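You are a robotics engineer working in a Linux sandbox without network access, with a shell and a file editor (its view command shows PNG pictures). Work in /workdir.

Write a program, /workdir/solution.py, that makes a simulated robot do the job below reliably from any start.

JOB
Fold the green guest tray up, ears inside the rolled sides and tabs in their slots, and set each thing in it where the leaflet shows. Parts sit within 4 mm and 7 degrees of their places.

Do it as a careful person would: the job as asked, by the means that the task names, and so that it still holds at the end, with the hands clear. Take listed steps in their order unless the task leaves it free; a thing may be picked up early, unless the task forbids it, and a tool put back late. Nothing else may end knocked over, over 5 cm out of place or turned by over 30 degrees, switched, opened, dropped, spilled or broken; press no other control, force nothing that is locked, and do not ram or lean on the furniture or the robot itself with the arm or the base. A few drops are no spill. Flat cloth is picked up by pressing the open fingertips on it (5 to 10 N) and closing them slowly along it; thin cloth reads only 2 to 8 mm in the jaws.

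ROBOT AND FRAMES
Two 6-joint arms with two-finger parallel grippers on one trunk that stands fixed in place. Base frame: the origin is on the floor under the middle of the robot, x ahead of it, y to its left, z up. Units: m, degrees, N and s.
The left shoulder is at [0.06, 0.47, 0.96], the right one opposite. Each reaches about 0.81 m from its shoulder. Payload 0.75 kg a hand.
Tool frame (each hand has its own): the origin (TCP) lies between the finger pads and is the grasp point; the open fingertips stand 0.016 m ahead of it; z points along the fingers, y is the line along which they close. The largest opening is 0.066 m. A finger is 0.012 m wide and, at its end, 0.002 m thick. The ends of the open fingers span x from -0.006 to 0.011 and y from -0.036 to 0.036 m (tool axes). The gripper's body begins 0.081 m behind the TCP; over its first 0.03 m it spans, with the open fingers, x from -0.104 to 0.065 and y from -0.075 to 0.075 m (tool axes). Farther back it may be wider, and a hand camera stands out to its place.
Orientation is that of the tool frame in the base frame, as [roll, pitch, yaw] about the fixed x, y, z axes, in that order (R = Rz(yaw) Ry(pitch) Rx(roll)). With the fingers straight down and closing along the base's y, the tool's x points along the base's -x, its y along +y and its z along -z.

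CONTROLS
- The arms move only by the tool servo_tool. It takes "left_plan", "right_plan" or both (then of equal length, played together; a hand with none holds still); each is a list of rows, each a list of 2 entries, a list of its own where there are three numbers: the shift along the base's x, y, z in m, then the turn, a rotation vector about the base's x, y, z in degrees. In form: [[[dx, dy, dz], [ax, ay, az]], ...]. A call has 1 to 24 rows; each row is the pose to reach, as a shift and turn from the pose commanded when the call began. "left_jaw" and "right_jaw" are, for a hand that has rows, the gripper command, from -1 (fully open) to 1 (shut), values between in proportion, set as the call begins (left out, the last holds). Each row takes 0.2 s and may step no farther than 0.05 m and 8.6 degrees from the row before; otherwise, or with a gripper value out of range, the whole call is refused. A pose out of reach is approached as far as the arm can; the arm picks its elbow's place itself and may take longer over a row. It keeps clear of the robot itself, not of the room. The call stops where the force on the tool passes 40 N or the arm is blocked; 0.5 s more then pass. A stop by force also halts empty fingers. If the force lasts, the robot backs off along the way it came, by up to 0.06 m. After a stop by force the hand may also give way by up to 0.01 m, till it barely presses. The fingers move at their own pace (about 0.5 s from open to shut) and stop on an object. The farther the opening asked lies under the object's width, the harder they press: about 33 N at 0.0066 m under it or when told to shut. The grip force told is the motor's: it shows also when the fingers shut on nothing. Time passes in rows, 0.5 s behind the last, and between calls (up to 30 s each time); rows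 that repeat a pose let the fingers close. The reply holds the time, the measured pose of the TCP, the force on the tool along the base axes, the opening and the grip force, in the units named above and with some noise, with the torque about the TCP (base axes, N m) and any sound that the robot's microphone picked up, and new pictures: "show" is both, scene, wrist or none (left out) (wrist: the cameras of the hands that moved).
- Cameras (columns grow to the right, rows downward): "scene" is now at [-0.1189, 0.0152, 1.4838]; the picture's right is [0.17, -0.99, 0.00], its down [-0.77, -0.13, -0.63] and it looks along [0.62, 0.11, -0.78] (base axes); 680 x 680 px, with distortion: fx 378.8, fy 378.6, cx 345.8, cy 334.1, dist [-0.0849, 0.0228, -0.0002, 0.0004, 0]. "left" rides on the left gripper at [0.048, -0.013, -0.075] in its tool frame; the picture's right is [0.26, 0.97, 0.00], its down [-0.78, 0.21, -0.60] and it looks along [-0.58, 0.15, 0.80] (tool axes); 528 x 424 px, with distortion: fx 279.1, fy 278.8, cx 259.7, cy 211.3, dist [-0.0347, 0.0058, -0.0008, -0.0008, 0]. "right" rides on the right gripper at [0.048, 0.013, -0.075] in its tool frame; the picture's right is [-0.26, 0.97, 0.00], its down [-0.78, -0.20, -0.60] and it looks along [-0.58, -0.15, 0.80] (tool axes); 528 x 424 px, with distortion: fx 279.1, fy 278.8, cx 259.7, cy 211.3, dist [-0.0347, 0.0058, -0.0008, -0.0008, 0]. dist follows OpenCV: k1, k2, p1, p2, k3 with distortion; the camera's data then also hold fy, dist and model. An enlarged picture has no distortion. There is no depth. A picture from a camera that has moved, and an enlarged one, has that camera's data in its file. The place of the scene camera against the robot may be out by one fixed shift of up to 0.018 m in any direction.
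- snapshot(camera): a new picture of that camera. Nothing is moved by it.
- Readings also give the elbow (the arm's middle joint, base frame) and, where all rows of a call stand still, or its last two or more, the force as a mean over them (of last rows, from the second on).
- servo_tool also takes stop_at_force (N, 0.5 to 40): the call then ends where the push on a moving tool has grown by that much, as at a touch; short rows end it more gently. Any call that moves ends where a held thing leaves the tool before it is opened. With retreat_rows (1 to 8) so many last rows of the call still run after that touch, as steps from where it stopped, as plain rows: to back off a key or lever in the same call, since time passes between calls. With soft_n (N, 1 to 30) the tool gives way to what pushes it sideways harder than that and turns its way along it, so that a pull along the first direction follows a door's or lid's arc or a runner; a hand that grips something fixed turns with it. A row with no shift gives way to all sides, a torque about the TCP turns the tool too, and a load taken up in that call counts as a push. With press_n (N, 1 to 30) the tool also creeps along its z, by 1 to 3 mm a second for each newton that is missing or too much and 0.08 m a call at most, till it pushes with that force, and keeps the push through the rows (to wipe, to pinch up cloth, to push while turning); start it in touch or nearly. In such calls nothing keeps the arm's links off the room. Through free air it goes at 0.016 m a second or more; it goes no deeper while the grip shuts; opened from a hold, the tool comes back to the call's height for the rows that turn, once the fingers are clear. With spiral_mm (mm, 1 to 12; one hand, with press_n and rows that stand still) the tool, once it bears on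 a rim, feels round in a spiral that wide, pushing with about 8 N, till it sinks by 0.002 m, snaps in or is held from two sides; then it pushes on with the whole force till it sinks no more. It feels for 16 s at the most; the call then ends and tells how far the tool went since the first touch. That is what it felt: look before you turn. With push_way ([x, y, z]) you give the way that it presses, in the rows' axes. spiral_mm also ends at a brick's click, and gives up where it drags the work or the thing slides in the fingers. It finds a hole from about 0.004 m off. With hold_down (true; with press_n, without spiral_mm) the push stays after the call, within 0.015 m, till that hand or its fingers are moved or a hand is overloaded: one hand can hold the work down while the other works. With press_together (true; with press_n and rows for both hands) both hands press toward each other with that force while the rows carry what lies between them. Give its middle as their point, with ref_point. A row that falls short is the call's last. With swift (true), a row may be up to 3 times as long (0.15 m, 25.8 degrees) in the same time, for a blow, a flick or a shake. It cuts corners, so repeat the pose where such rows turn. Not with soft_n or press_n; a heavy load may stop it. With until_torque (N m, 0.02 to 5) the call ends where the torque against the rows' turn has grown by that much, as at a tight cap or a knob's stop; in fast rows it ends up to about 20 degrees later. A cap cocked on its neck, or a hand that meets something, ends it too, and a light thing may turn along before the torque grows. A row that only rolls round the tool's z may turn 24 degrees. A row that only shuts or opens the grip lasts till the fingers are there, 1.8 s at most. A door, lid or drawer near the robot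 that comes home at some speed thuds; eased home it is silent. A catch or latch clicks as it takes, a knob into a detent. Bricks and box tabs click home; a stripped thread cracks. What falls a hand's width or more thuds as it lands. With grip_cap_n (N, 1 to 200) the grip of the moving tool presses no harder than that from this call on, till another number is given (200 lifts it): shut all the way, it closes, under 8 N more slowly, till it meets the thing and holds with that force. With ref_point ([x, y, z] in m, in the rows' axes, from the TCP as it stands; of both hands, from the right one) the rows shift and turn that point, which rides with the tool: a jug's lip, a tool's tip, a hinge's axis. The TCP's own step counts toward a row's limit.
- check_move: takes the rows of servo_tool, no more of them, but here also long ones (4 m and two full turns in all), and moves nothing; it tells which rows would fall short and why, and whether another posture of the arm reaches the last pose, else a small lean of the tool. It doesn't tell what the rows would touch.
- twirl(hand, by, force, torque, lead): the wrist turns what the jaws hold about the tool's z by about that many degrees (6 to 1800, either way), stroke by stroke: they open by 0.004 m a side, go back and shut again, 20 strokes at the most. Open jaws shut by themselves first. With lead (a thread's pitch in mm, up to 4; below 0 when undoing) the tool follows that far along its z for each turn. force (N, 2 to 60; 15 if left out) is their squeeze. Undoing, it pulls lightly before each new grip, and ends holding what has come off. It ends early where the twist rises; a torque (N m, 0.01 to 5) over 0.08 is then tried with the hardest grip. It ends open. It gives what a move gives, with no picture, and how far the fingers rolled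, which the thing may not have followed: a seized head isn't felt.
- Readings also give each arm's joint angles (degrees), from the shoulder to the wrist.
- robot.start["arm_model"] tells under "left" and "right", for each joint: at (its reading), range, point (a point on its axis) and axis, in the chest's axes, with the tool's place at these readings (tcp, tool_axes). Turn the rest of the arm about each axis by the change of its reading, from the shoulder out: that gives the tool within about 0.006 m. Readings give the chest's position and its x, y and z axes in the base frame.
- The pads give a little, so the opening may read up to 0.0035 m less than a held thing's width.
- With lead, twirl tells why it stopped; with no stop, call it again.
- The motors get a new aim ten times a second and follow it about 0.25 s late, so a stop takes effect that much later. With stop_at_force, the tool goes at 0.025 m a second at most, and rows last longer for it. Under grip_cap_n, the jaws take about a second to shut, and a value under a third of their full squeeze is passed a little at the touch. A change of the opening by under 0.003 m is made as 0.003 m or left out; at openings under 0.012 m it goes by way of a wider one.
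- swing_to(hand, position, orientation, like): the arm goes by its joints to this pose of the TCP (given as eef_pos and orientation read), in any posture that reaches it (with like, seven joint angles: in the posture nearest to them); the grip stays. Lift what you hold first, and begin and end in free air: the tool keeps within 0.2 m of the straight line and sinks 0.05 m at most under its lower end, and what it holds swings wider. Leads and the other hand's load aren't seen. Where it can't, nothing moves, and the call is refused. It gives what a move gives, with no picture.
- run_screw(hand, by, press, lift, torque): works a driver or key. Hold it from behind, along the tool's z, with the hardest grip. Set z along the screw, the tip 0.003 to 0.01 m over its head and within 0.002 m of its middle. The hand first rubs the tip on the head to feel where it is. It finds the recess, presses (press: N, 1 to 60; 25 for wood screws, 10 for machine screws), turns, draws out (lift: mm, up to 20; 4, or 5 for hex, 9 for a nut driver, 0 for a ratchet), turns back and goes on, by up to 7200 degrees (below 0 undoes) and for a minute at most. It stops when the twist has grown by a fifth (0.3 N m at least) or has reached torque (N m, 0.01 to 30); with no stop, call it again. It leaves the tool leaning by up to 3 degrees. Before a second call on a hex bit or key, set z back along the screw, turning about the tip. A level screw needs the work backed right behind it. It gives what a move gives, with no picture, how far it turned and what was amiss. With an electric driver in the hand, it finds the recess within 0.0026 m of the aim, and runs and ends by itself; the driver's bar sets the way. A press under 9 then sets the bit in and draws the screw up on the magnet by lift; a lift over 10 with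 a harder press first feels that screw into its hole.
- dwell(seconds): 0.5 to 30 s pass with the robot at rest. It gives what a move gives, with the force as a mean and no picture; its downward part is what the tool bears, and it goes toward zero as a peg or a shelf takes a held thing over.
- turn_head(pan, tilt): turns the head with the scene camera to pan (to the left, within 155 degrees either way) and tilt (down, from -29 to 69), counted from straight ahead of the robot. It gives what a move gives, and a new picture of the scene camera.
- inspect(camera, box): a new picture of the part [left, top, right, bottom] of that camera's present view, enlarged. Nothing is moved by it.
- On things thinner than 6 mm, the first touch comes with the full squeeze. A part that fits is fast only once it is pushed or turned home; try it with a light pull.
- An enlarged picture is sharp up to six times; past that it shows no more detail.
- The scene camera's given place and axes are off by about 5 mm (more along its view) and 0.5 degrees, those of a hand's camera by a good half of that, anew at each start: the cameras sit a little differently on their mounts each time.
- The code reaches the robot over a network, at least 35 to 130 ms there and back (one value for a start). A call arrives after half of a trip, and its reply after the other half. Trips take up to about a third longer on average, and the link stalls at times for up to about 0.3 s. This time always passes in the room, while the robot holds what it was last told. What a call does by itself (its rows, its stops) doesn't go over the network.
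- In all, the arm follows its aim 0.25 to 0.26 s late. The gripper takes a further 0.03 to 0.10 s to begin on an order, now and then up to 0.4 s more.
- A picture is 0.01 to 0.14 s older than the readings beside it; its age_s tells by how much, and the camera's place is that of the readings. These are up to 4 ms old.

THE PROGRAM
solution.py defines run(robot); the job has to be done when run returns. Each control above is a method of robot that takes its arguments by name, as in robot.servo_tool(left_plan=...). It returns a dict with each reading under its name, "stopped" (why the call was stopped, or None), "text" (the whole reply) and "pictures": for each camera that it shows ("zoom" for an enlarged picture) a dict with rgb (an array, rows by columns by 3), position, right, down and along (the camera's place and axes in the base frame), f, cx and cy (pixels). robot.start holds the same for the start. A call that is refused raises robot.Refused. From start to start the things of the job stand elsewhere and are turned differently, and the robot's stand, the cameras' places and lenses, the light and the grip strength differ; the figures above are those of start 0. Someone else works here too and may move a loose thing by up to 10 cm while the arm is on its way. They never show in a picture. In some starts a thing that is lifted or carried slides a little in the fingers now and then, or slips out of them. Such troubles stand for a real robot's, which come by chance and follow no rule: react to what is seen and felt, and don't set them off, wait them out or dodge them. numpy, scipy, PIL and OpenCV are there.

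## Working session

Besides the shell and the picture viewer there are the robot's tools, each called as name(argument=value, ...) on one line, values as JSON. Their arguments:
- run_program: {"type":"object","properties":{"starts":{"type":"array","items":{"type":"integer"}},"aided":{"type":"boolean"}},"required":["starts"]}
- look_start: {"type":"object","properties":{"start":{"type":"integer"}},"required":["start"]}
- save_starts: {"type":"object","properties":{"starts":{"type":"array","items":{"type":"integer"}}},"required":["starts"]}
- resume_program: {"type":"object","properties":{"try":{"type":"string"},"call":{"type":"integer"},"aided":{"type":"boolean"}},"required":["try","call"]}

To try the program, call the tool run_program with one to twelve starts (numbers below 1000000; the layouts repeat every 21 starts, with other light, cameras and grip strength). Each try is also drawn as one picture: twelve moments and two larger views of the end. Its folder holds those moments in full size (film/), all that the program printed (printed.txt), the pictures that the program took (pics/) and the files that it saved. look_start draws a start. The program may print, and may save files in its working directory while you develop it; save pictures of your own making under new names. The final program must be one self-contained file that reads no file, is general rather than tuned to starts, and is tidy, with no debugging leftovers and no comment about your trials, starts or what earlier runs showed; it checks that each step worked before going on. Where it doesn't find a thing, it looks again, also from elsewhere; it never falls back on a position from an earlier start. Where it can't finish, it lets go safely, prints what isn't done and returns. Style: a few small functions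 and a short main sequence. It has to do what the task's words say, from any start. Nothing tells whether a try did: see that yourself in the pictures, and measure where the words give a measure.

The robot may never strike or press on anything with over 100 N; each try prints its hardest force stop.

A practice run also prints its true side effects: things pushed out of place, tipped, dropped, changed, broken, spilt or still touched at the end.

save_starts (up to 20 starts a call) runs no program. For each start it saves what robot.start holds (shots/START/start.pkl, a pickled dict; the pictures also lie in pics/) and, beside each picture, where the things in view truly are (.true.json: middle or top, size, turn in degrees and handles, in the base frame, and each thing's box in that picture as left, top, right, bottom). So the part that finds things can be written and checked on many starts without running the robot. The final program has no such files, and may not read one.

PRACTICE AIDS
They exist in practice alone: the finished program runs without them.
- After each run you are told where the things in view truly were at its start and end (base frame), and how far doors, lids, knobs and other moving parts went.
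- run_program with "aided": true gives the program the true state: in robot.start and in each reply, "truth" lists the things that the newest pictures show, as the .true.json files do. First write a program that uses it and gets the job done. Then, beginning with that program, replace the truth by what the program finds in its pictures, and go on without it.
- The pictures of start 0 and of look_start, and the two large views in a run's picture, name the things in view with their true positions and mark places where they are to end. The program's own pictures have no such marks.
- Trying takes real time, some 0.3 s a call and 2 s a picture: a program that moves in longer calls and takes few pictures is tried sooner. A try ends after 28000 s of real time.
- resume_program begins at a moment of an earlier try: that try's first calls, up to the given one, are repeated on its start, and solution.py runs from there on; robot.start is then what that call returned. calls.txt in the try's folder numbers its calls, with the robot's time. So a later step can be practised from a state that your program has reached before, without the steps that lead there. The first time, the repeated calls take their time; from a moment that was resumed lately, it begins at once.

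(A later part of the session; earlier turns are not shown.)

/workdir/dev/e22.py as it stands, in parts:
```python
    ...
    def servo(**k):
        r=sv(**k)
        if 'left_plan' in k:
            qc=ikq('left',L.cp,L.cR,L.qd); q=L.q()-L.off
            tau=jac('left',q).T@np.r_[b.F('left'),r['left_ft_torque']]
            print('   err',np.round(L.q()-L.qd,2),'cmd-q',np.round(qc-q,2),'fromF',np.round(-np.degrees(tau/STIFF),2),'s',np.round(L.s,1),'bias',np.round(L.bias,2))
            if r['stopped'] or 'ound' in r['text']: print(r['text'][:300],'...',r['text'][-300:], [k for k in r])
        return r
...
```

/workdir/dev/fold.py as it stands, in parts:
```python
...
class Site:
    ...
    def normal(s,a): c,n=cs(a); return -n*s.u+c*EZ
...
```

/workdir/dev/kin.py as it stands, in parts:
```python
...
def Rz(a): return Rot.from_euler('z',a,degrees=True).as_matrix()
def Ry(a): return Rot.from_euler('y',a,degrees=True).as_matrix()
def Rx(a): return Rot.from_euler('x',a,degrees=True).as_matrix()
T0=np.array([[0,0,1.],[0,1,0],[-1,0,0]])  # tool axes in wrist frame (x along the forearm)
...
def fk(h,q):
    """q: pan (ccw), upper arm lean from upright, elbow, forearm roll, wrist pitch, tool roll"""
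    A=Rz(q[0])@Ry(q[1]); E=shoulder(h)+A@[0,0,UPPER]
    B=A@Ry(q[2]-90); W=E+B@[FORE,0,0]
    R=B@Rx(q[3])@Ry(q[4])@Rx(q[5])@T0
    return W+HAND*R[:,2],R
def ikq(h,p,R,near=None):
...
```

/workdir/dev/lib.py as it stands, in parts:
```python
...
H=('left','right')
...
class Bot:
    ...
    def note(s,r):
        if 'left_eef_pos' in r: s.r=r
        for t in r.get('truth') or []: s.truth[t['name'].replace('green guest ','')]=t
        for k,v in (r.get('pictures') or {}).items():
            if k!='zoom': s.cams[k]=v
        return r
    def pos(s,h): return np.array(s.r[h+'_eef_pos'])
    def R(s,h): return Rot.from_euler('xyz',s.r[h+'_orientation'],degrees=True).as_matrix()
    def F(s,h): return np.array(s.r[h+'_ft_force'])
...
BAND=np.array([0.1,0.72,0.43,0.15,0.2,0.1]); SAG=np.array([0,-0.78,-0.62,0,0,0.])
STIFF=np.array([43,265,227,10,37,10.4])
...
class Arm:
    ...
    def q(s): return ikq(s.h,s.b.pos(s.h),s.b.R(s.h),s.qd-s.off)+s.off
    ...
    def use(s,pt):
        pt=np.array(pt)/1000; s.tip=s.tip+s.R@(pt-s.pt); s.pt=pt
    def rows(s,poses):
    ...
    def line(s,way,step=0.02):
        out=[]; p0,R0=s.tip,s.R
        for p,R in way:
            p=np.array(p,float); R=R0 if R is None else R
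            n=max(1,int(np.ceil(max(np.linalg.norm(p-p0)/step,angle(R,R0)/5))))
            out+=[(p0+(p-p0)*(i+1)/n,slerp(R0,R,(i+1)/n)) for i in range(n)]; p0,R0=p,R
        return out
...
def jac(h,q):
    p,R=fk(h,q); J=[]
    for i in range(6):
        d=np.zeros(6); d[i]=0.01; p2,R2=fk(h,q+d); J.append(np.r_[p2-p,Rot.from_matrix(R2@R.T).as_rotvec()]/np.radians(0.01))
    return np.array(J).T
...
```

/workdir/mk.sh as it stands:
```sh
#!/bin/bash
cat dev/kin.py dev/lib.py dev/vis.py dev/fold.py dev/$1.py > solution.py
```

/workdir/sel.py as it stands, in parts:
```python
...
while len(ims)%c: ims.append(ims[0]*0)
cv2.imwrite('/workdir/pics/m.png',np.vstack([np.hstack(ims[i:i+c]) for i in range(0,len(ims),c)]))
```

run_program(starts=[13,0,5], aided=true)

```text
start 13: the program ran to its end; ended at 312 s after 259 calls; force stops 0; side effects: none; picture: runs/038_start13/film.png
truly, at the start (base frame, m): green guest tray middle [0.446, 0.026, 0.741], turned 92.0 degrees; mouthwash middle [0.43, -0.191, 0.776], turned -98.0 degrees; hand lotion middle [0.634, 0.318, 0.776], turned -48.0 degrees; guest soap middle [0.378, 0.306, 0.751], turned -73.0 degrees; cotton pad box middle [0.346, -0.195, 0.752], turned -174.0 degrees; lip balm tin middle [0.456, 0.304, 0.75], turned -111.0 degrees; green guest tray left back ear middle [0.374, -0.104, 0.741], turned to 0.0 degrees (shut 90.0, open 0.0); green guest tray right back ear middle [0.366, 0.151, 0.741], turned to 0.0 degrees (shut 90.0, open 0.0); green guest tray left outer wall middle [0.45, -0.101, 0.741], turned to 0.0 degrees (shut 90.0, open 0.0); green guest tray right inner wall middle [0.44, 0.199, 0.741], turned to -0.0 degrees (shut 90.0, open 0.0); green guest tray left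 wall top middle [0.451, -0.124, 0.741], turned to -0.0 degrees (shut 90.0, open 0.0); green guest tray right wall top middle [0.441, 0.176, 0.741], turned to -0.0 degrees (shut 90.0, open 0.0); green guest tray back wall middle [0.369, 0.023, 0.741], turned to -0.0 degrees (shut 90.0, open 0.0); green guest tray left inner wall middle [0.451, -0.147, 0.741], turned to -0.0 degrees (shut 90.0, open 0.0); green guest tray right outer wall middle [0.442, 0.153, 0.741], turned to 0.0 degrees (shut 90.0, open 0.0); green guest tray right front ear middle [0.517, 0.156, 0.741], turned to 0.0 degrees (shut 90.0, open 0.0)
truly, at the end (base frame, m): green guest tray middle [0.446, 0.026, 0.741], turned 92.0 degrees; mouthwash middle [0.43, -0.191, 0.776], turned -98.0 degrees; hand lotion middle [0.634, 0.318, 0.776], turned -48.0 degrees; guest soap middle [0.378, 0.306, 0.751], turned -73.0 degrees; cotton pad box middle [0.346, -0.195, 0.752], turned -174.0 degrees; lip balm tin middle [0.456, 0.304, 0.75], turned -111.0 degrees; green guest tray right back ear middle [0.366, 0.151, 0.741], turned to 0.0 degrees (shut 90.0, open 0.0); green guest tray right inner wall middle [0.44, 0.199, 0.741], turned to -0.0 degrees (shut 90.0, open 0.0); green guest tray right wall top middle [0.441, 0.176, 0.741], turned to -0.0 degrees (shut 90.0, open 0.0); green guest tray right outer wall middle [0.442, 0.153, 0.741], turned to 0.0 degrees (shut 90.0, open 0.0); green guest tray left back ear middle [0.374, -0.104, 0.741], turned to 0.0 degrees (shut 90.0, open 0.0); green guest tray back wall middle [0.369, 0.023, 0.741], turned to -0.0 degrees (shut 90.0, open 0.0); green guest tray left inner wall middle [0.451, -0.147, 0.741], turned to -0.0 degrees (shut 90.0, open 0.0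); green guest tray left wall top middle [0.451, -0.124, 0.741], turned to -0.0 degrees (shut 90.0, open 0.0); green guest tray left outer wall middle [0.45, -0.101, 0.741], turned to 0.0 degrees (shut 90.0, open 0.0); green guest tray right front ear middle [0.517, 0.156, 0.741], turned to 0.0 degrees (shut 90.0, open 0.0)
truly, parts that move: green guest tray left back ear turns from 90 (shut) to 0 (open) degrees: 0 at the start, 0 to 0 on the way, 0 at the end; green guest tray right back ear turns from 90 (shut) to 0 (open) degrees: 0 at the start, 0 to 0 on the way, 0 at the end; green guest tray left outer wall turns from 90 (shut) to 0 (open) degrees: 0 at the start, 0 to 0 on the way, 0 at the end; green guest tray right inner wall turns from 90 (shut) to 0 (open) degrees: -0 at the start, -0 to -0 on the way, -0 at the end; green guest tray left wall top turns from 90 (shut) to 0 (open) degrees: -0 at the start, -0 to -0 on the way, -0 at the end; green guest tray right wall top turns from 90 (shut) to 0 (open) degrees: -0 at the start, -0 to -0 on the way, -0 at the end; green guest tray back wall turns from 90 (shut) to 0 (open) degrees: -0 at the start, -0 to -0 on the way, -0 at the end; green guest tray left inner wall turns from 90 (shut) to 0 (open) degrees: -0 at the start, -0 to -0 on the way, -0 at the end
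clock: 0.8
left_eef_pos: [0.3609, 0.2082, 0.9817]
left_orientation: [179.5, -0.8, 179.8]
left_ft_force: [0.4, -0.6, 0.1]
left_ft_torque: [0.05, -0.07, 0.02]
left_opening: 0.0659
left_grip_force: 0.1
left_joint angles: [40.9, 9.7, 0.0, 92.7, 0.1, 78.6, 40.7]
left_elbow: [0.143, 0.398, 1.2463]
right_eef_pos: [0.3379, -0.0968, 0.9692]
right_orientation: [-179.4, -0.7, -179.9]
right_ft_force: [2.1, 4.0, 1.2]
right_ft_torque: [-0.15, 0.07, 0.0]
right_opening: 0.0659
right_grip_force: 0.2
right_joint angles: [53.2, 23.0, 0.0, 75.5, 0.2, 82.5, 53.0]
right_elbow: [0.1627, -0.3322, 1.2129]
left joints allow a turn about the tool's z of: [210.0, -130.0]
right joints allow a turn about the tool's z of: [120.0, -220.0]
chest position: [-0.0002, -0.0, 0.9601]
chest axes: [[1.0, 0.0, 0.0], [0.0, 1.0, 0.0], [0.0, 0.0, 1.0]]
head pan, tilt: [7.4, 43.8]
stopped in row 1 (right hand): the force on the tool changed by as much as was asked; the commanded pose now lies on the row's line, as far along as the tool got

start 0: the program ran to its end; ended at 296 s after 259 calls; force stops 0; side effects: none; picture: runs/038_start0/film.png
truly, at the start (base frame, m): green guest tray middle [0.501, 0.098, 0.741], turned -87.0 degrees; mouthwash middle [0.408, -0.202, 0.776], turned 123.0 degrees; hand lotion middle [0.691, 0.339, 0.776], turned 162.0 degrees; guest soap middle [0.435, 0.325, 0.751], turned -99.0 degrees; cotton pad box middle [0.506, -0.201, 0.752], turned -158.0 degrees; lip balm tin middle [0.567, 0.317, 0.75], turned -67.0 degrees; green guest tray left front ear middle [0.419, 0.221, 0.741], turned to -0.0 degrees (shut 90.0, open 0.0); green guest tray left inner wall middle [0.492, 0.271, 0.741], turned to -0.0 degrees (shut 90.0, open 0.0); green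 guest tray left wall top middle [0.493, 0.248, 0.741], turned to -0.0 degrees (shut 90.0, open 0.0); green guest tray left outer wall middle [0.495, 0.225, 0.741], turned to 0.0 degrees (shut 90.0, open 0.0); small trim ring middle [0.422, 0.419, 0.754], turned -90.0 degrees; green guest tray left back ear middle [0.57, 0.229, 0.741], turned to 0.0 degrees (shut 90.0, open 0.0); green guest tray front wall middle [0.424, 0.094, 0.741], turned to -0.0 degrees (shut 90.0, open 0.0); small flush button middle [0.422, 0.492, 0.761], turned -90.0 degrees; cover plate middle [0.546, 0.481, 0.767], turned -90.0 degrees; green guest tray right front ear middle [0.433, -0.033, 0.741], turned to 0.0 degrees (shut 90.0, open 0.0)
truly, at the end (base frame, m): green guest tray middle [0.501, 0.098, 0.741], turned -87.0 degrees; mouthwash middle [0.408, -0.202, 0.776], turned 123.0 degrees; hand lotion middle [0.691, 0.339, 0.776], turned 162.0 degrees; guest soap middle [0.435, 0.325, 0.751], turned -99.0 degrees; cotton pad box middle [0.506, -0.201, 0.752], turned -158.0 degrees; lip balm tin middle [0.567, 0.317, 0.75], turned -67.0 degrees; green guest tray left front ear middle [0.419, 0.221, 0.741], turned to -0.0 degrees (shut 90.0, open 0.0); green guest tray front wall middle [0.424, 0.094, 0.741], turned to -0.0 degrees (shut 90.0, open 0.0); green guest tray left outer wall middle [0.495, 0.225, 0.741], turned to 0.0 degrees (shut 90.0, open 0.0); green guest tray left wall top middle [0.493, 0.248, 0.741], turned to -0.0 degrees (shut 90.0, open 0.0); green guest tray left inner wall middle [0.492, 0.271, 0.741], turned to -0.0 degrees (shut 90.0, open 0.0); green guest tray right front ear middle [0.433, -0.033, 0.741], turned to 0.0 degrees (shut 90.0, open 0.0);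 green guest tray right inner wall middle [0.511, -0.075, 0.741], turned to -0.0 degrees (shut 90.0, open 0.0); green guest tray right wall top middle [0.509, -0.052, 0.741], turned to -0.0 degrees (shut 90.0, open 0.0); green guest tray left back ear middle [0.57, 0.229, 0.741], turned to 0.0 degrees (shut 90.0, open 0.0); small trim ring middle [0.422, 0.419, 0.754], turned -90.0 degrees
truly, parts that move: green guest tray left front ear turns from 90 (shut) to 0 (open) degrees: -0 at the start, -0 to -0 on the way, -0 at the end; green guest tray left inner wall turns from 90 (shut) to 0 (open) degrees: -0 at the start, -0 to -0 on the way, -0 at the end; green guest tray left wall top turns from 90 (shut) to 0 (open) degrees: -0 at the start, -0 to -0 on the way, -0 at the end; green guest tray left outer wall turns from 90 (shut) to 0 (open) degrees: 0 at the start, 0 to 0 on the way, 0 at the end; green guest tray left back ear turns from 90 (shut) to 0 (open) degrees: 0 at the start, 0 to 0 on the way, 0 at the end; green guest tray front wall turns from 90 (shut) to 0 (open) degrees: -0 at the start, -0 to -0 on the way, -0 at the end; green guest tray right front ear turns from 90 (shut) to 0 (open) degrees: 0 at the start, 0 to 0 on the way, 0 at the end; green guest tray right inner wall turns from 90 (shut) to 0 (open) degrees: -0 at the start, -0 to -0 on the way, -0 at the end
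clock: 0.8
left_eef_pos: [0.4203, 0.2804, 1.0379]
left_orientation: [179.5, -0.6, 179.8]
left_ft_force: [-0.4, 0.9, 0.6]
left_ft_torque: [-0.08, -0.02, 0.04]
left_opening: 0.0661
left_grip_force: 0.1
left_joint angles: [27.8, 9.9, 0.0, 81.5, -0.1, 89.4, 27.5]
left_elbow: [0.1579, 0.4189, 1.2449]
right_eef_pos: [0.2792, -0.0719, 1.068]
right_orientation: [-179.3, -0.4, -179.7]
right_ft_force: [3.3, 5.5, 3.3]
right_ft_torque: [-0.19, 0.14, 0.03]
right_opening: 0.0661
right_grip_force: 0.1
right_joint angles: [61.1, 20.6, 0.0, 60.3, 0.0, 100.0, 60.9]
right_elbow: [0.1379, -0.3289, 1.2199]
left joints allow a turn about the tool's z of: [200.0, -140.0]
right joints allow a turn about the tool's z of: [110.0, -230.0]
chest position: [0.0001, 0.0, 0.9599]
chest axes: [[1.0, 0.0, 0.0], [0.0, 1.0, 0.0], [0.0, 0.0, 1.0]]
head pan, tilt: [9.8, 51.2]
stopped in row 1 (right hand): the force on the tool changed by as much as was asked; the commanded pose now lies on the row's line, as far along as the tool got

start 5: the program ran to its end; ended at 305 s after 259 calls; force stops 0; side effects: none; picture: runs/038_start5/film.png
truly, at the start (base frame, m): green guest tray middle [0.437, -0.02, 0.741], turned -96.0 degrees; mouthwash middle [0.483, -0.284, 0.776], turned -2.0 degrees; hand lotion middle [0.592, 0.191, 0.776], turned -15.0 degrees; guest soap middle [0.354, 0.185, 0.751], turned 102.0 degrees; cotton pad box middle [0.395, -0.269, 0.752], turned -104.0 degrees; lip balm tin middle [0.437, 0.229, 0.75], turned -98.0 degrees; green guest tray right front ear middle [0.349, -0.139, 0.741], turned to 0.0 degrees (shut 90.0, open 0.0); green guest tray left front ear middle [0.375, 0.114, 0.741], turned to -0.0 degrees (shut 90.0, open 0.0); green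 guest tray right wall top middle [0.422, -0.169, 0.741], turned to -0.0 degrees (shut 90.0, open 0.0); green guest tray right outer wall middle [0.424, -0.146, 0.741], turned to 0.0 degrees (shut 90.0, open 0.0); green guest tray right inner wall middle [0.42, -0.192, 0.741], turned to -0.0 degrees (shut 90.0, open 0.0); green guest tray front wall middle [0.36, -0.012, 0.741], turned to -0.0 degrees (shut 90.0, open 0.0); green guest tray left outer wall middle [0.45, 0.106, 0.741], turned to 0.0 degrees (shut 90.0, open 0.0); green guest tray left wall top middle [0.452, 0.13, 0.741], turned to -0.0 degrees (shut 90.0, open 0.0); green guest tray left inner wall middle [0.455, 0.152, 0.741], turned to -0.0 degrees (shut 90.0, open 0.0); green guest tray right back ear middle [0.499, -0.154, 0.741], turned to 0.0 degrees (shut 90.0, open 0.0)
truly, at the end (base frame, m): green guest tray middle [0.437, -0.02, 0.741], turned -96.0 degrees; hand lotion middle [0.592, 0.191, 0.776], turned -15.0 degrees; guest soap middle [0.354, 0.185, 0.751], turned 102.0 degrees; cotton pad box middle [0.395, -0.269, 0.752], turned -104.0 degrees; lip balm tin middle [0.437, 0.229, 0.75], turned -98.0 degrees; green guest tray left front ear middle [0.375, 0.114, 0.741], turned to -0.0 degrees (shut 90.0, open 0.0); green guest tray right front ear middle [0.349, -0.139, 0.741], turned to 0.0 degrees (shut 90.0, open 0.0); green guest tray left inner wall middle [0.455, 0.152, 0.741], turned to -0.0 degrees (shut 90.0, open 0.0); green guest tray left wall top middle [0.452, 0.13, 0.741], turned to -0.0 degrees (shut 90.0, open 0.0); small trim ring middle [0.372, 0.319, 0.754], turned -90.0 degrees; green guest tray left outer wall middle [0.45, 0.106, 0.741], turned to 0.0 degrees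 (shut 90.0, open 0.0); green guest tray right wall top middle [0.422, -0.169, 0.741], turned to -0.0 degrees (shut 90.0, open 0.0); green guest tray right inner wall middle [0.42, -0.192, 0.741], turned to -0.0 degrees (shut 90.0, open 0.0); green guest tray right outer wall middle [0.424, -0.146, 0.741], turned to 0.0 degrees (shut 90.0, open 0.0); green guest tray front wall middle [0.36, -0.012, 0.741], turned to -0.0 degrees (shut 90.0, open 0.0); small flush button middle [0.372, 0.392, 0.761], turned -90.0 degrees
truly, parts that move: green guest tray right front ear turns from 90 (shut) to 0 (open) degrees: 0 at the start, 0 to 0 on the way, 0 at the end; green guest tray left front ear turns from 90 (shut) to 0 (open) degrees: -0 at the start, -0 to -0 on the way, -0 at the end; green guest tray right wall top turns from 90 (shut) to 0 (open) degrees: -0 at the start, -0 to -0 on the way, -0 at the end; green guest tray right outer wall turns from 90 (shut) to 0 (open) degrees: 0 at the start, 0 to 0 on the way, 0 at the end; green guest tray right inner wall turns from 90 (shut) to 0 (open) degrees: -0 at the start, -0 to -0 on the way, -0 at the end; green guest tray front wall turns from 90 (shut) to 0 (open) degrees: -0 at the start, -0 to -0 on the way, -0 at the end; green guest tray left outer wall turns from 90 (shut) to 0 (open) degrees: 0 at the start, 0 to 0 on the way, 0 at the end; green guest tray left wall top turns from 90 (shut) to 0 (open) degrees: -0 at the start, -0 to -0 on the way, -0 at the end
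clock: 0.8
left_eef_pos: [0.3267, 0.1361, 1.0316]
left_orientation: [179.1, -0.5, 179.9]
left_ft_force: [0.4, 0.8, -0.3]
left_ft_torque: [-0.14, 0.0, -0.03]
left_opening: 0.0659
left_grip_force: 0.1
left_joint angles: [51.5, 14.1, 0.0, 76.8, -0.2, 90.1, 51.3]
left_elbow: [0.1422, 0.367, 1.2361]
right_eef_pos: [0.3173, -0.1542, 1.0175]
right_orientation: [-179.2, -0.4, -179.9]
right_ft_force: [2.2, 1.7, 1.6]
right_ft_torque: [0.0, 0.03, 0.02]
right_opening: 0.0659
right_grip_force: 0.2
right_joint angles: [50.9, 10.2, 0.0, 85.1, -0.1, 85.6, 50.7]
right_elbow: [0.13, -0.383, 1.2451]
left joints allow a turn about the tool's z of: [220.0, -120.0]
right joints allow a turn about the tool's z of: [120.0, -220.0]
chest position: [0.0002, -0.0001, 0.9599]
chest axes: [[1.0, 0.0, 0.0], [0.0, 1.0, 0.0], [0.0, 0.0, 1.0]]
head pan, tilt: [-11.3, 52.6]
stopped in row 1 (left hand): the force on the tool changed by as much as was asked; the commanded pose now lies on the row's line, as far along as the tool got
```

```bash
cd /workdir && cat > t10.py <<'E'
exec(open('dev/kin.py').read()); exec(open('dev/lib.py').read())
import matplotlib; matplotlib.use('Agg'); import matplotlib.pyplot as plt
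fig,ax=plt.subplots(4,6,figsize=(20,13))
for row,(st,h) in enumerate(((13,'left'),(0,'right'))):
    D=[d for d in pickle.load(open(f'runs/038_start{st}/D.pkl','rb')) if d['h']==h]
    qc=np.array([d['qc'] for d in D]); q=np.array([d['q'] for d in D]); tag=np.array([d['tag'] for d in D])
    tau=np.array([jac(h,d['q']).T@d['F'] for d in D])
    mv=np.zeros_like(q); last=0
    for i in range(1,len(D)):
        mv[i]=qc[i]-qc[i-1] if tag[i] in('move','far') else mv[i-1]
    post=np.cumsum(tag=='far')
    for j in range(6):
        for t,m in (('move','x'),('hold','o')):
            k=(tag==t)&(np.abs(mv[:,j])<8)
            ax[2*row,j].scatter(mv[k,j],(qc-q)[k,j],c=post[k],marker=m,s=14,cmap='brg')
            ax[2*row+1,j].scatter((qc-q)[k,j],-tau[k,j],c=post[k],marker=m,s=14,cmap='brg')
        ax[2*row,j].grid(); ax[2*row+1,j].grid(); ax[2*row,j].set_title(f'{st} {h} j{j} cmd-q vs move'); ax[2*row+1,j].set_title('tau vs cmd-q')
plt.tight_layout(); plt.savefig('pics/m.png',dpi=75)
E
python3 t10.py
```

```text
Traceback (most recent call last):
  File "/workdir/t10.py", line 2, in <module>
    import matplotlib; matplotlib.use('Agg'); import matplotlib.pyplot as plt
    ^^^^^^^^^^^^^^^^^
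ModuleNotFoundError: No module named 'matplotlib'
```

View /workdir/pics/m.png

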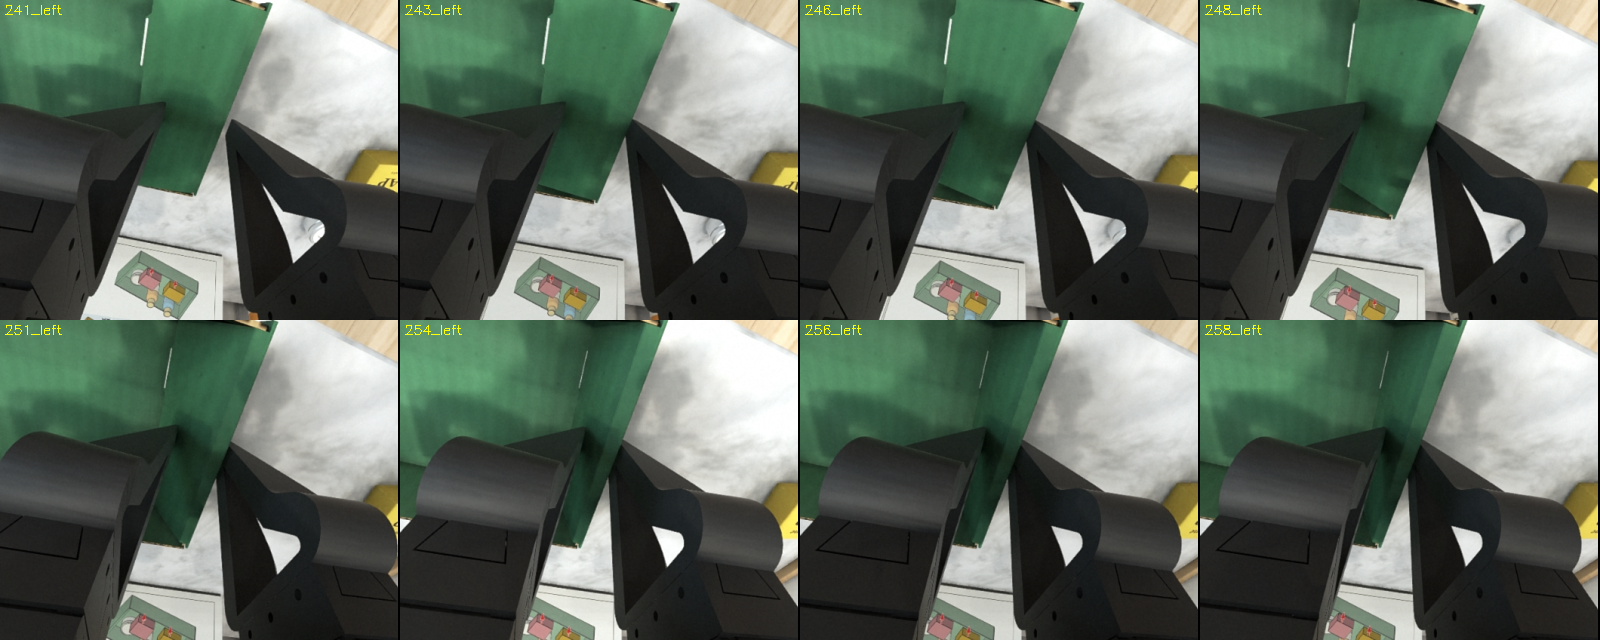

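```bash
cd /workdir && cat > dev/plot.py <<'E'
import numpy as np,cv2
COL=[(200,0,0),(0,0,220),(0,150,0),(200,0,200),(0,140,200),(90,90,90)]
def panel(series,title='',S=250):
    im=np.full((S,S,3),255,np.uint8); X=np.concatenate([s[0] for s in series]); Y=np.concatenate([s[1] for s in series])
    x0,x1,y0,y1=X.min(),X.max(),Y.min(),Y.max(); f=lambda x,y:(int(8+(x-x0)/(x1-x0+1e-9)*(S-16)),int(S-16-(y-y0)/(y1-y0+1e-9)*(S-36)))
    cv2.line(im,f(0,y0),f(0,y1),(200,200,200)); cv2.line(im,f(x0,0),f(x1,0),(200,200,200))
    for x,y,c,m in series:
        for a,b,k in zip(x,y,np.broadcast_to(c,len(x))):
            if m=='x': cv2.drawMarker(im,f(a,b),COL[k%6],cv2.MARKER_TILTED_CROSS,4)
            else: cv2.circle(im,f(a,b),2,COL[k%6],-1)
    cv2.putText(im,title,(2,11),0,0.38,(0,0,0)); cv2.putText(im,'x %.2f..%.2f y %.2f..%.2f'%(x0,x1,y0,y1),(2,S-3),0,0.38,(0,0,0)); cv2.rectangle(im,(0,0),(S-1,S-1),(0,0,0))
    return im
def grid(ims,c,name='pics/m.png'):
    ims=list(ims)
    while len(ims)%c: ims.append(ims[0]*0)
    cv2.imwrite(name,np.vstack([np.hstack(ims[i:i+c]) for i in range(0,len(ims),c)]))
E
cat > t10.py <<'E'
exec(open('dev/kin.py').read()); exec(open('dev/lib.py').read()); exec(open('dev/plot.py').read())
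ims=[]
for row,(st,h) in enumerate(((13,'left'),(0,'right'))):
    D=[d for d in pickle.load(open(f'runs/038_start{st}/D.pkl','rb')) if d['h']==h]
    qc=np.array([d['qc'] for d in D]); q=np.array([d['q'] for d in D]); tag=np.array([d['tag'] for d in D])
    tau=np.array([jac(h,d['q']).T@d['F'] for d in D])
    mv=np.zeros_like(q); last=0
    for i in range(1,len(D)):
        mv[i]=qc[i]-qc[i-1] if tag[i] in('move','far') else mv[i-1]
    post=np.cumsum(tag=='far')-1
    K=lambda t,j:(tag==t)&(np.abs(mv[:,j])<8)
    ims+=[panel([(mv[K(t,j),j],(qc-q)[K(t,j),j],post[K(t,j)],m) for t,m in (('move','x'),('hold','o'))],f'{st} {h} j{j} cmd-q vs move') for j in range(6)]
    ims+=[panel([((qc-q)[K(t,j),j],-tau[K(t,j),j],post[K(t,j)],m) for t,m in (('move','x'),('hold','o'))],'tau vs cmd-q') for j in range(6)]
grid(ims,6)
E
python3 t10.py
```

```text
(no output)
```

View /workdir/pics/m.png

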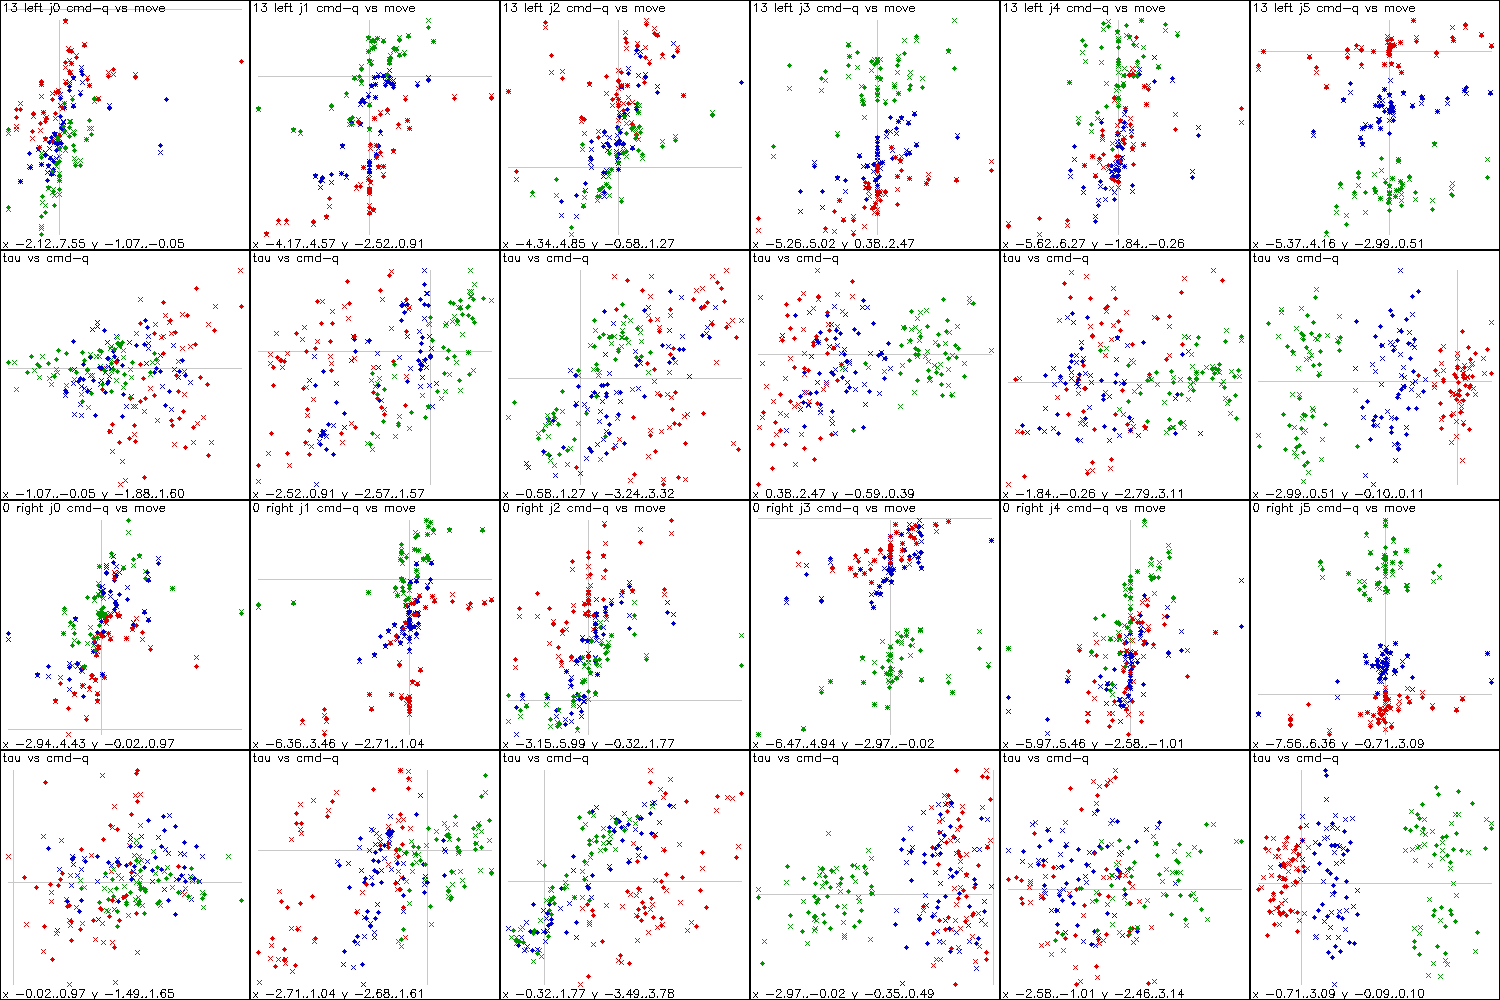

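```bash
cd /workdir && cat > t10.py <<'E'
exec(open('dev/kin.py').read()); exec(open('dev/lib.py').read()); exec(open('dev/plot.py').read())
from scipy.optimize import least_squares
def levers(h,q):
    A=Rz(q[0])@Ry(q[1]); B=A@Ry(q[2]-90); C=B@Rx(q[3]); R=C@Ry(q[4])@Rx(q[5])@T0
    g=np.array([0,0,-1.]); ax=[g*0,A[:,1],A[:,1],B[:,0],C[:,1],R[:,2]]
    V=[A[:,2],B[:,0],R[:,2],R[:,0]]   # upper, fore, hand, hand offset
    L=np.array([[np.cross(v,g)@a for v in V] for a in ax]); L[2:,0]=0; L[3:,1]=0
    return L
ims=[]
for st in (13,0,5):
  for h in H:
    D=[d for d in pickle.load(open(f'runs/038_start{st}/D.pkl','rb')) if d['h']==h][2:]
    qc=np.array([d['qc'] for d in D]); q=np.array([d['q'] for d in D]); tag=np.array([d['tag'] for d in D])
    Ji=np.array([np.degrees(np.linalg.inv(jac(h,x))) for x in qc]); Lv=np.array([levers(h,x) for x in q])
    Rs=np.array([fk(h,x)[1] for x in qc]); R0=fk(h,pickle.load(open(f'runs/038_start{st}/D.pkl','rb'))[H.index(h)]['qc'])[1]
    def model(x):
        d=np.c_[np.tile(x[:3]/1000,(len(D),1)),Rs@R0.T@np.radians(x[3:6])]
        c=qc+np.einsum('nij,nj->ni',Ji,d); sag=np.degrees(Lv@x[6:10]/STIFF); band=x[10:16]
        return c,sag,band
    def res(x):
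        c,sag,band=model(x); e=c+sag
        return (np.clip(q[:-1],e[1:]-band,e[1:]+band)-q[1:])
    k=(tag[1:]=='move')|(tag[1:]=='hold')
    sol=least_squares(lambda x:np.r_[res(x)[k].ravel(),x[6:10]*0.01],np.r_[0,0,7,0,0,0,1,1,0.5,0,BAND],loss='soft_l1',f_scale=0.1); x=sol.x
    r=res(x); print(st,h,'off',x[:6].round(1),'mass',x[6:10].round(2),'band',x[10:].round(2),'rms',r[tag[1:]=='move'].std(0).round(2),'hold',r[tag[1:]=='hold'].std(0).round(2))
    c,sag,band=model(x); post=np.cumsum(tag=='far'); mv=np.zeros_like(q)
    for i in range(1,len(D)): mv[i]=q[i]-q[i-1] if tag[i] in('move','far') else mv[i-1]
    K=lambda t,j:(tag==t)&(np.abs(mv[:,j])<8)
    if (st,h) in((13,'left'),(0,'right'),(5,'left')): ims+=[panel([(mv[K(t,j),j],(c+sag-q)[K(t,j),j],post[K(t,j)],m) for t,m in (('move','x'),('hold','o'))],f'{st} {h} j{j} cmd-q vs move') for j in range(6)]
grid(ims,6)
E
python3 t10.py
```

```text
13 left off [ 1.7 -0.9  6.5 -0.6 -1.   0. ] mass [ 4.3   2.34  0.07 -0.01] band [0.17 0.79 0.38 0.22 0.27 0.19] rms [0.09 0.13 0.21 0.18 0.23 0.23] hold [0.04 0.06 0.09 0.1  0.12 0.12]
13 right off [ 1.9  1.8 10.3  0.7 -0.8  0.1] mass [3.14 3.11 0.07 0.02] band [0.14 0.86 0.47 0.24 0.2  0.22] rms [0.09 0.13 0.21 0.19 0.21 0.25] hold [0.05 0.08 0.15 0.1  0.12 0.13]
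0 left off [ 0.9 -0.5  7.6 -0.5 -0.9 -0. ] mass [4.32 2.49 0.08 0.02] band [0.13 0.82 0.46 0.25 0.23 0.26] rms [0.07 0.14 0.18 0.17 0.19 0.21] hold [0.05 0.08 0.1  0.09 0.12 0.1 ]
0 right off [-0.4 -0.6  7.9  1.  -0.4 -0.1] mass [ 4.33  2.15  0.08 -0.  ] band [0.19 0.85 0.44 0.27 0.26 0.17] rms [0.08 0.12 0.17 0.17 0.2  0.22] hold [0.04 0.06 0.1  0.1  0.11 0.13]
5 left off [ 0.4 -1.4  8.1 -0.9 -0.7 -0.1] mass [3.93 2.65 0.09 0.01] band [0.17 0.75 0.41 0.16 0.23 0.18] rms [0.07 0.12 0.17 0.16 0.2  0.19] hold [0.04 0.07 0.12 0.11 0.12 0.11]
5 right off [ 1.   1.1  7.3  0.9 -0.7  0. ] mass [ 4.08  2.29  0.08 -0.02] band [0.13 0.88 0.39 0.25 0.26 0.19] rms [0.08 0.12 0.19 0.17 0.17 0.19] hold [0.04 0.05 0.12 0.09 0.11 0.09]
```

View /workdir/pics/m.png

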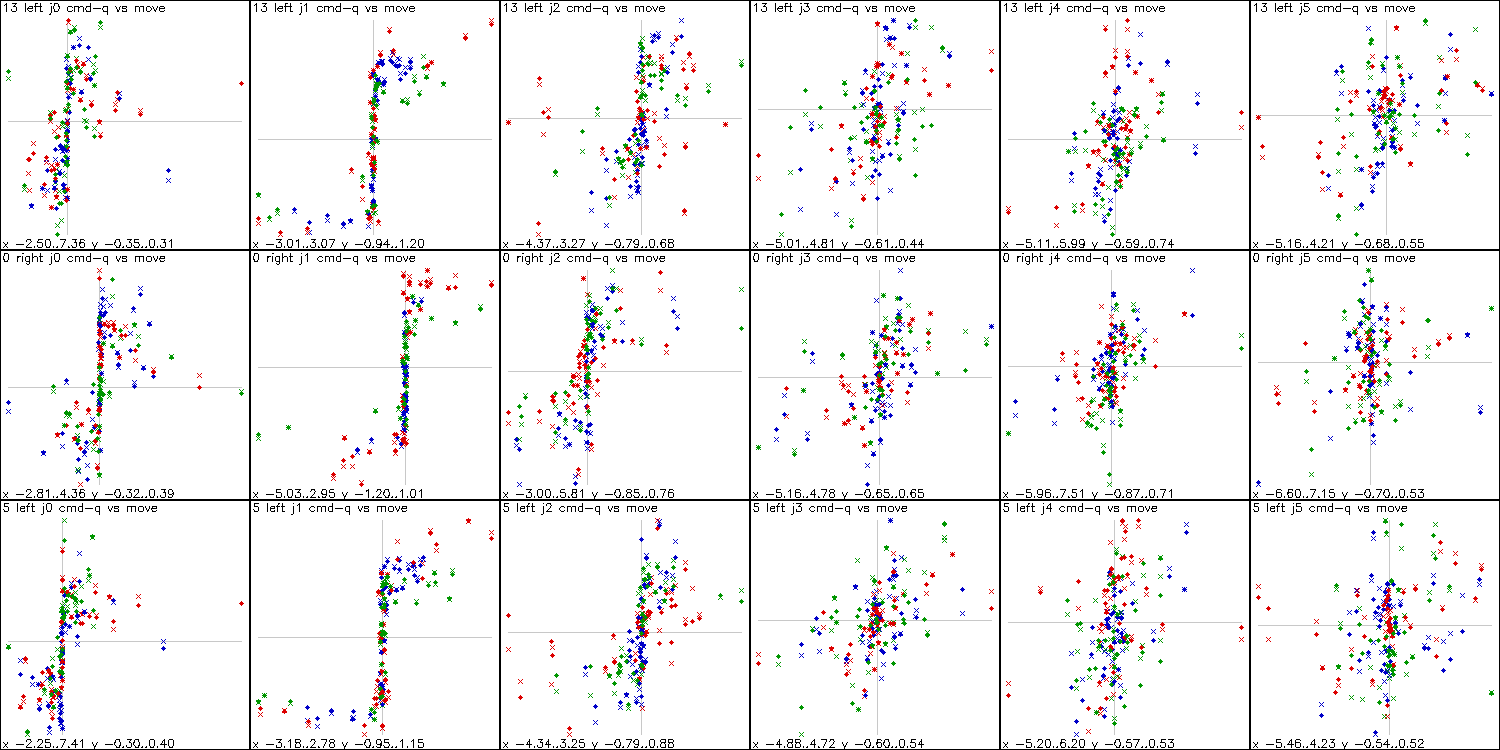

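```bash
cd /workdir && grep -n "26[0-9]\.[0-9] s" runs/037_start13/calls.txt; cat > dev/e24.py <<'E'
def run(robot):
    b=Bot(robot); rng=np.random.default_rng(1); D=[]; print(robot.start['text']); HH=['left']
    C={h:(b.pos(h),b.R(h)) for h in HH}; Q={h:ikq(h,*C[h]) for h in HH}
    def rec(tag,n):
        for h in HH: D.append(dict(h=h,tag=tag,n=n,qc=Q[h].copy(),q=ikq(h,b.pos(h),b.R(h),Q[h]),F=np.r_[b.F(h),b.r[h+'_ft_torque']],t=b.r['clock'],stop=b.r['stopped'],ja=b.r[h+'_joint angles']))
    def goq(T,n,tag,**k):
        for h in HH:
            p0,R0=C[h]; rows=[]
            for i in range(n):
                p,R=fk(h,Q[h]+(T[h]-Q[h])*(i+1)/n); rows.append([list(p-p0),list(Rot.from_matrix(R@R0.T).as_rotvec(degrees=True))])
            k[h+'_plan']=rows; C[h]=(p,R); Q[h]=T[h].copy()
        b.servo(**k); rec(tag,n)
        if b.r['stopped']: print(b.r['stopped'])
    rec('start',0)
    for i in range(3): r=b.note(robot.dwell(seconds=1)); print(b.pos('left'),b.r['left_orientation'],b.r['left_joint angles'],b.F('left'),b.F('right'))
    goq(Q,3,'hold',left_jaw=0); print(b.pos('left'),b.F('left'),b.F('right'))
    Q0={'left':ikq('left',C['left'][0]+[0,0,0.1],C['left'][1])}
    goq(Q0,12,'far'); goq(Q0,3,'hold')
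    for i in range(30):
        sc=rng.choice([1,2.5]); T={h:np.clip(Q[h]+rng.normal(size=6)*sc*[0.7,1,1,1.5,1.5,1.5],Q0[h]-2.5,Q0[h]+2.5) for h in HH}
        goq(T,int(rng.choice([2,3,6])),'move'); goq(T,1,'hold')
    pickle.dump(D,open('D.pkl','wb'))
E
./mk.sh e24
```

```text
198:198 261.6 s servo_tool
199:199 261.8 s snapshot
200:200 263.2 s servo_tool
201:201 264.9 s servo_tool
202:202 265.1 s snapshot
203:203 266.3 s servo_tool
204:204 267.9 s servo_tool
205:205 268.1 s snapshot
206:206 269.3 s servo_tool
```

resume_program(try="037_start13", call=198, aided=true)

```text
start 13: the program ran to its end; ended at 340 s after 66 calls; force stops 0; side effects: guest right side is still touched; guest right inner is still touched; guest left side is still touched; guest left front ear is still touched; picture: runs/039_start13/film.png
truly, at the start (base frame, m): green guest tray middle [0.446, 0.026, 0.741], turned 92.0 degrees; mouthwash middle [0.43, -0.191, 0.776], turned -98.0 degrees; hand lotion middle [0.634, 0.318, 0.776], turned -48.0 degrees; guest soap middle [0.378, 0.306, 0.751], turned -73.0 degrees; cotton pad box middle [0.346, -0.195, 0.752], turned -174.0 degrees; lip balm tin middle [0.456, 0.304, 0.75], turned -111.0 degrees; green guest tray left back ear middle [0.374, -0.104, 0.741], turned to 0.0 degrees (shut 90.0, open 0.0); green guest tray right back ear middle [0.366, 0.151, 0.741], turned to 0.0 degrees (shut 90.0, open 0.0); green guest tray left outer wall middle [0.45, -0.101, 0.741], turned to 0.0 degrees (shut 90.0, open 0.0); green guest tray right inner wall middle [0.44, 0.199, 0.741], turned to -0.0 degrees (shut 90.0, open 0.0); green guest tray left wall top middle [0.451, -0.124, 0.741], turned to -0.0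 degrees (shut 90.0, open 0.0); green guest tray right wall top middle [0.441, 0.176, 0.741], turned to -0.0 degrees (shut 90.0, open 0.0); green guest tray back wall middle [0.369, 0.023, 0.741], turned to -0.0 degrees (shut 90.0, open 0.0); green guest tray left inner wall middle [0.451, -0.147, 0.741], turned to -0.0 degrees (shut 90.0, open 0.0); green guest tray right outer wall middle [0.442, 0.153, 0.741], turned to 0.0 degrees (shut 90.0, open 0.0); green guest tray right front ear middle [0.517, 0.156, 0.741], turned to 0.0 degrees (shut 90.0, open 0.0)
truly, at the end (base frame, m): green guest tray middle [0.39, 0.065, 0.8], turned 95.0 degrees; mouthwash middle [0.43, -0.191, 0.776], turned -98.0 degrees; hand lotion middle [0.634, 0.318, 0.776], turned -48.0 degrees; guest soap middle [0.378, 0.306, 0.751], turned -73.0 degrees; cotton pad box middle [0.346, -0.195, 0.752], turned -174.0 degrees; lip balm tin middle [0.456, 0.304, 0.75], turned -111.0 degrees; green guest tray right inner wall middle [0.382, 0.15, 0.851], turned to 120.7 degrees (shut 90.0, open 0.0); green guest tray right outer wall middle [0.38, 0.167, 0.84], turned to 84.5 degrees (shut 90.0, open 0.0); green guest tray left outer wall middle [0.402, -0.058, 0.773], turned to -12.9 degrees (shut 90.0, open 0.0); green guest tray right wall top middle [0.38, 0.165, 0.863], turned to 11.0 degrees (shut 90.0, open 0.0); green guest tray right back ear middle [0.347, 0.16, 0.84], turned to 88.8 degrees (shut 90.0, open 0.0); green guest tray left wall top middle [0.404, -0.079, 0.764], turned to 0.9 degrees (shut 90.0, open 0.0); green guest tray left back ear middle [0.367, -0.044, 0.803], turned to 88.2 degrees (shut 90.0, open 0.0); green guest tray right front ear middle [0.414, 0.166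, 0.84], turned to 88.8 degrees (shut 90.0, open 0.0); green guest tray left inner wall middle [0.406, -0.1, 0.756], turned to 1.0 degrees (shut 90.0, open 0.0); green guest tray left front ear middle [0.435, -0.043, 0.802], turned to 74.1 degrees (shut 90.0, open 0.0)
truly, parts that move: green guest tray left back ear turns from 90 (shut) to 0 (open) degrees: 0 at the start, 0 to 152.6 on the way, 88.2 at the end; green guest tray right back ear turns from 90 (shut) to 0 (open) degrees: 0 at the start, 0 to 90 on the way, 88.8 at the end; green guest tray left outer wall turns from 90 (shut) to 0 (open) degrees: 0 at the start, -12.9 to 7.8 on the way, -12.9 at the end; green guest tray right inner wall turns from 90 (shut) to 0 (open) degrees: -0 at the start, -0 to 122.9 on the way, 120.7 at the end; green guest tray left wall top turns from 90 (shut) to 0 (open) degrees: -0 at the start, -0 to 6.7 on the way, 0.9 at the end; green guest tray right wall top turns from 90 (shut) to 0 (open) degrees: -0 at the start, -0 to 104.2 on the way, 11 at the end; green guest tray back wall turns from 90 (shut) to 0 (open) degrees: -0 at the start, -0 to 91.9 on the way, 91.9 at the end; green guest tray left inner wall turns from 90 (shut) to 0 (open) degrees: -0 at the start, -0 to 5.8 on the way, 1 at the end
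clock: 261.6
left_eef_pos: [0.3659, 0.1279, 0.7605]
left_orientation: [-176.7, -1.0, -175.2]
left_ft_force: [0.2, 0.0, 0.3]
left_mean force: [5.17, -5.48, -1.83]
left_ft_torque: [-0.07, -0.19, -0.03]
left_opening: 0.0218
left_grip_force: 2.5
left_joint angles: [46.9, 37.5, 0.0, 94.7, 4.0, 45.9, 49.0]
left_elbow: [0.217, 0.3019, 1.162]
right_eef_pos: [0.3826, -0.0699, 0.7935]
right_orientation: [175.6, 9.1, -92.0]
right_ft_force: [0.4, -0.2, 3.7]
right_mean force: [-0.51, -1.31, 16.4]
right_ft_torque: [-0.16, 0.05, 0.08]
right_opening: 0.0211
right_grip_force: 0.0
right_joint angles: [47.6, 41.3, 0.0, 80.0, 11.2, 55.2, -47.0]
right_elbow: [0.2241, -0.291, 1.1461]
left joints allow a turn about the tool's z of: [220.0, -120.0]
chest position: [-0.0003, -0.0, 0.9601]
chest axes: [[1.0, 0.0, 0.0001], [0.0, 1.0, 0.0], [-0.0001, 0.0, 1.0]]
head pan, tilt: [7.4, 43.8]
stopped in row 4 (left hand): the held thing left the tool; the commanded pose is now the measured one
[0.3658 0.1279 0.7604] [-176.7, -1.1, -175.2] [46.9, 37.5, 0.0, 94.7, 4.0, 45.9, 49.0] [-1.4  0.3  0.4] [ 0.  -0.2  2.2]
[0.3658 0.128  0.7604] [-176.7, -1.1, -175.2] [46.9, 37.5, 0.0, 94.7, 4.0, 45.9, 48.9] [ 0.9  0.  -0.4] [ 0.  -1.   1.6]
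[0.3658 0.128  0.7604] [-176.7, -1.1, -175.2] [46.9, 37.5, 0.0, 94.7, 4.0, 45.9, 48.9] [-0.3  0.1 -0.4] [ 0.3 -0.6  1.1]
[0.3657 0.1277 0.7605] [-1.7  1.   1.3] [0.7 0.1 1.3]
stopped in row 6 (left hand): the held thing left the tool; the commanded pose is now the measured one
stopped in row 1 (left hand): the held thing left the tool; the commanded pose is now the measured one
```

```bash
cd /workdir && head -40 runs/039_start13/printed.txt; cat > t11.py <<'E'
exec(open('t10.py').read().split('ims=[]')[0])
D0=pickle.load(open('runs/039_start13/D.pkl','rb')); h='left'; D=D0[3:]
qc=np.array([d['qc'] for d in D]); q=np.array([d['q'] for d in D]); tag=np.array([d['tag'] for d in D]); ja=np.array([d['ja'] for d in D])[:,[0,1,3,4,5,6]]
print('ja-q',(ja*[-1,1,1,1,1,1]-q).mean(0),(ja*[-1,1,1,1,1,1]-q).std(0),(ja+q).std(0))
print('hold change ja',np.diff(ja,axis=0)[tag[1:]=='hold'].std(0),'q',np.diff(q,axis=0)[tag[1:]=='hold'].std(0))
Lv=np.array([levers(h,x) for x in q]); sag=np.degrees(Lv@[4.2,2.4,0.08,0]/STIFF); band=np.array([0.16,0.8,0.42,0.23,0.24,0.2])
def res(x):
    e=qc+x+sag
    return (np.clip(q[:-1],e[1:]-band,e[1:]+band)-q[1:]).ravel()
x=least_squares(res,np.zeros(6)).x; print('offset',x,'sag',sag.mean(0),res(x).reshape(-1,6).std(0))
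E
python3 t11.py
```

```text
clock: 261.6
left_eef_pos: [0.3659, 0.1279, 0.7605]
left_orientation: [-176.7, -1.0, -175.2]
left_ft_force: [0.2, 0.0, 0.3]
left_mean force: [5.17, -5.48, -1.83]
left_ft_torque: [-0.07, -0.19, -0.03]
left_opening: 0.0218
left_grip_force: 2.5
left_joint angles: [46.9, 37.5, 0.0, 94.7, 4.0, 45.9, 49.0]
left_elbow: [0.217, 0.3019, 1.162]
right_eef_pos: [0.3826, -0.0699, 0.7935]
right_orientation: [175.6, 9.1, -92.0]
right_ft_force: [0.4, -0.2, 3.7]
right_mean force: [-0.51, -1.31, 16.4]
right_ft_torque: [-0.16, 0.05, 0.08]
right_opening: 0.0211
right_grip_force: 0.0
right_joint angles: [47.6, 41.3, 0.0, 80.0, 11.2, 55.2, -47.0]
right_elbow: [0.2241, -0.291, 1.1461]
left joints allow a turn about the tool's z of: [220.0, -120.0]
chest position: [-0.0003, -0.0, 0.9601]
chest axes: [[1.0, 0.0, 0.0001], [0.0, 1.0, 0.0], [-0.0001, 0.0, 1.0]]
head pan, tilt: [7.4, 43.8]
stopped in row 4 (left hand): the held thing left the tool; the commanded pose is now the measured one
[0.3658 0.1279 0.7604] [-176.7, -1.1, -175.2] [46.9, 37.5, 0.0, 94.7, 4.0, 45.9, 49.0] [-1.4  0.3  0.4] [ 0.  -0.2  2.2]
[0.3658 0.128  0.7604] [-176.7, -1.1, -175.2] [46.9, 37.5, 0.0, 94.7, 4.0, 45.9, 48.9] [ 0.9  0.  -0.4] [ 0.  -1.   1.6]
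[0.3658 0.128  0.7604] [-176.7, -1.1, -175.2] [46.9, 37.5, 0.0, 94.7, 4.0, 45.9, 48.9] [-0.3  0.1 -0.4] [ 0.3 -0.6  1.1]
[0.3657 0.1277 0.7605] [-1.7  1.   1.3] [0.7 0.1 1.3]
stopped in row 6 (left hand): the held thing left the tool; the commanded pose is now the measured one
stopped in row 1 (left hand): the held thing left the tool; the commanded pose is now the measured one
ja-q [  0.013  -11.2296  11.2003   8.0651   0.053  101.5015] [0.0324 0.0407 0.0619 3.0449 0.0601 2.7978] [0.0324 3.2259 3.0482 0.0429 3.6323 0.0498]
hold change ja [0.1169 0.0562 0.0573 0.0629 0.1462 0.0683] q [0.1156 0.0706 0.0449 0.0657 0.1432 0.0892]
offset [-0.2286 -0.2122 -0.8709  0.262   0.5087  0.6811] sag [0.     1.0147 0.5356 0.0247 0.003  0.    ] [0.308  0.1406 0.1423 0.1548 0.2477 0.879 ]
```

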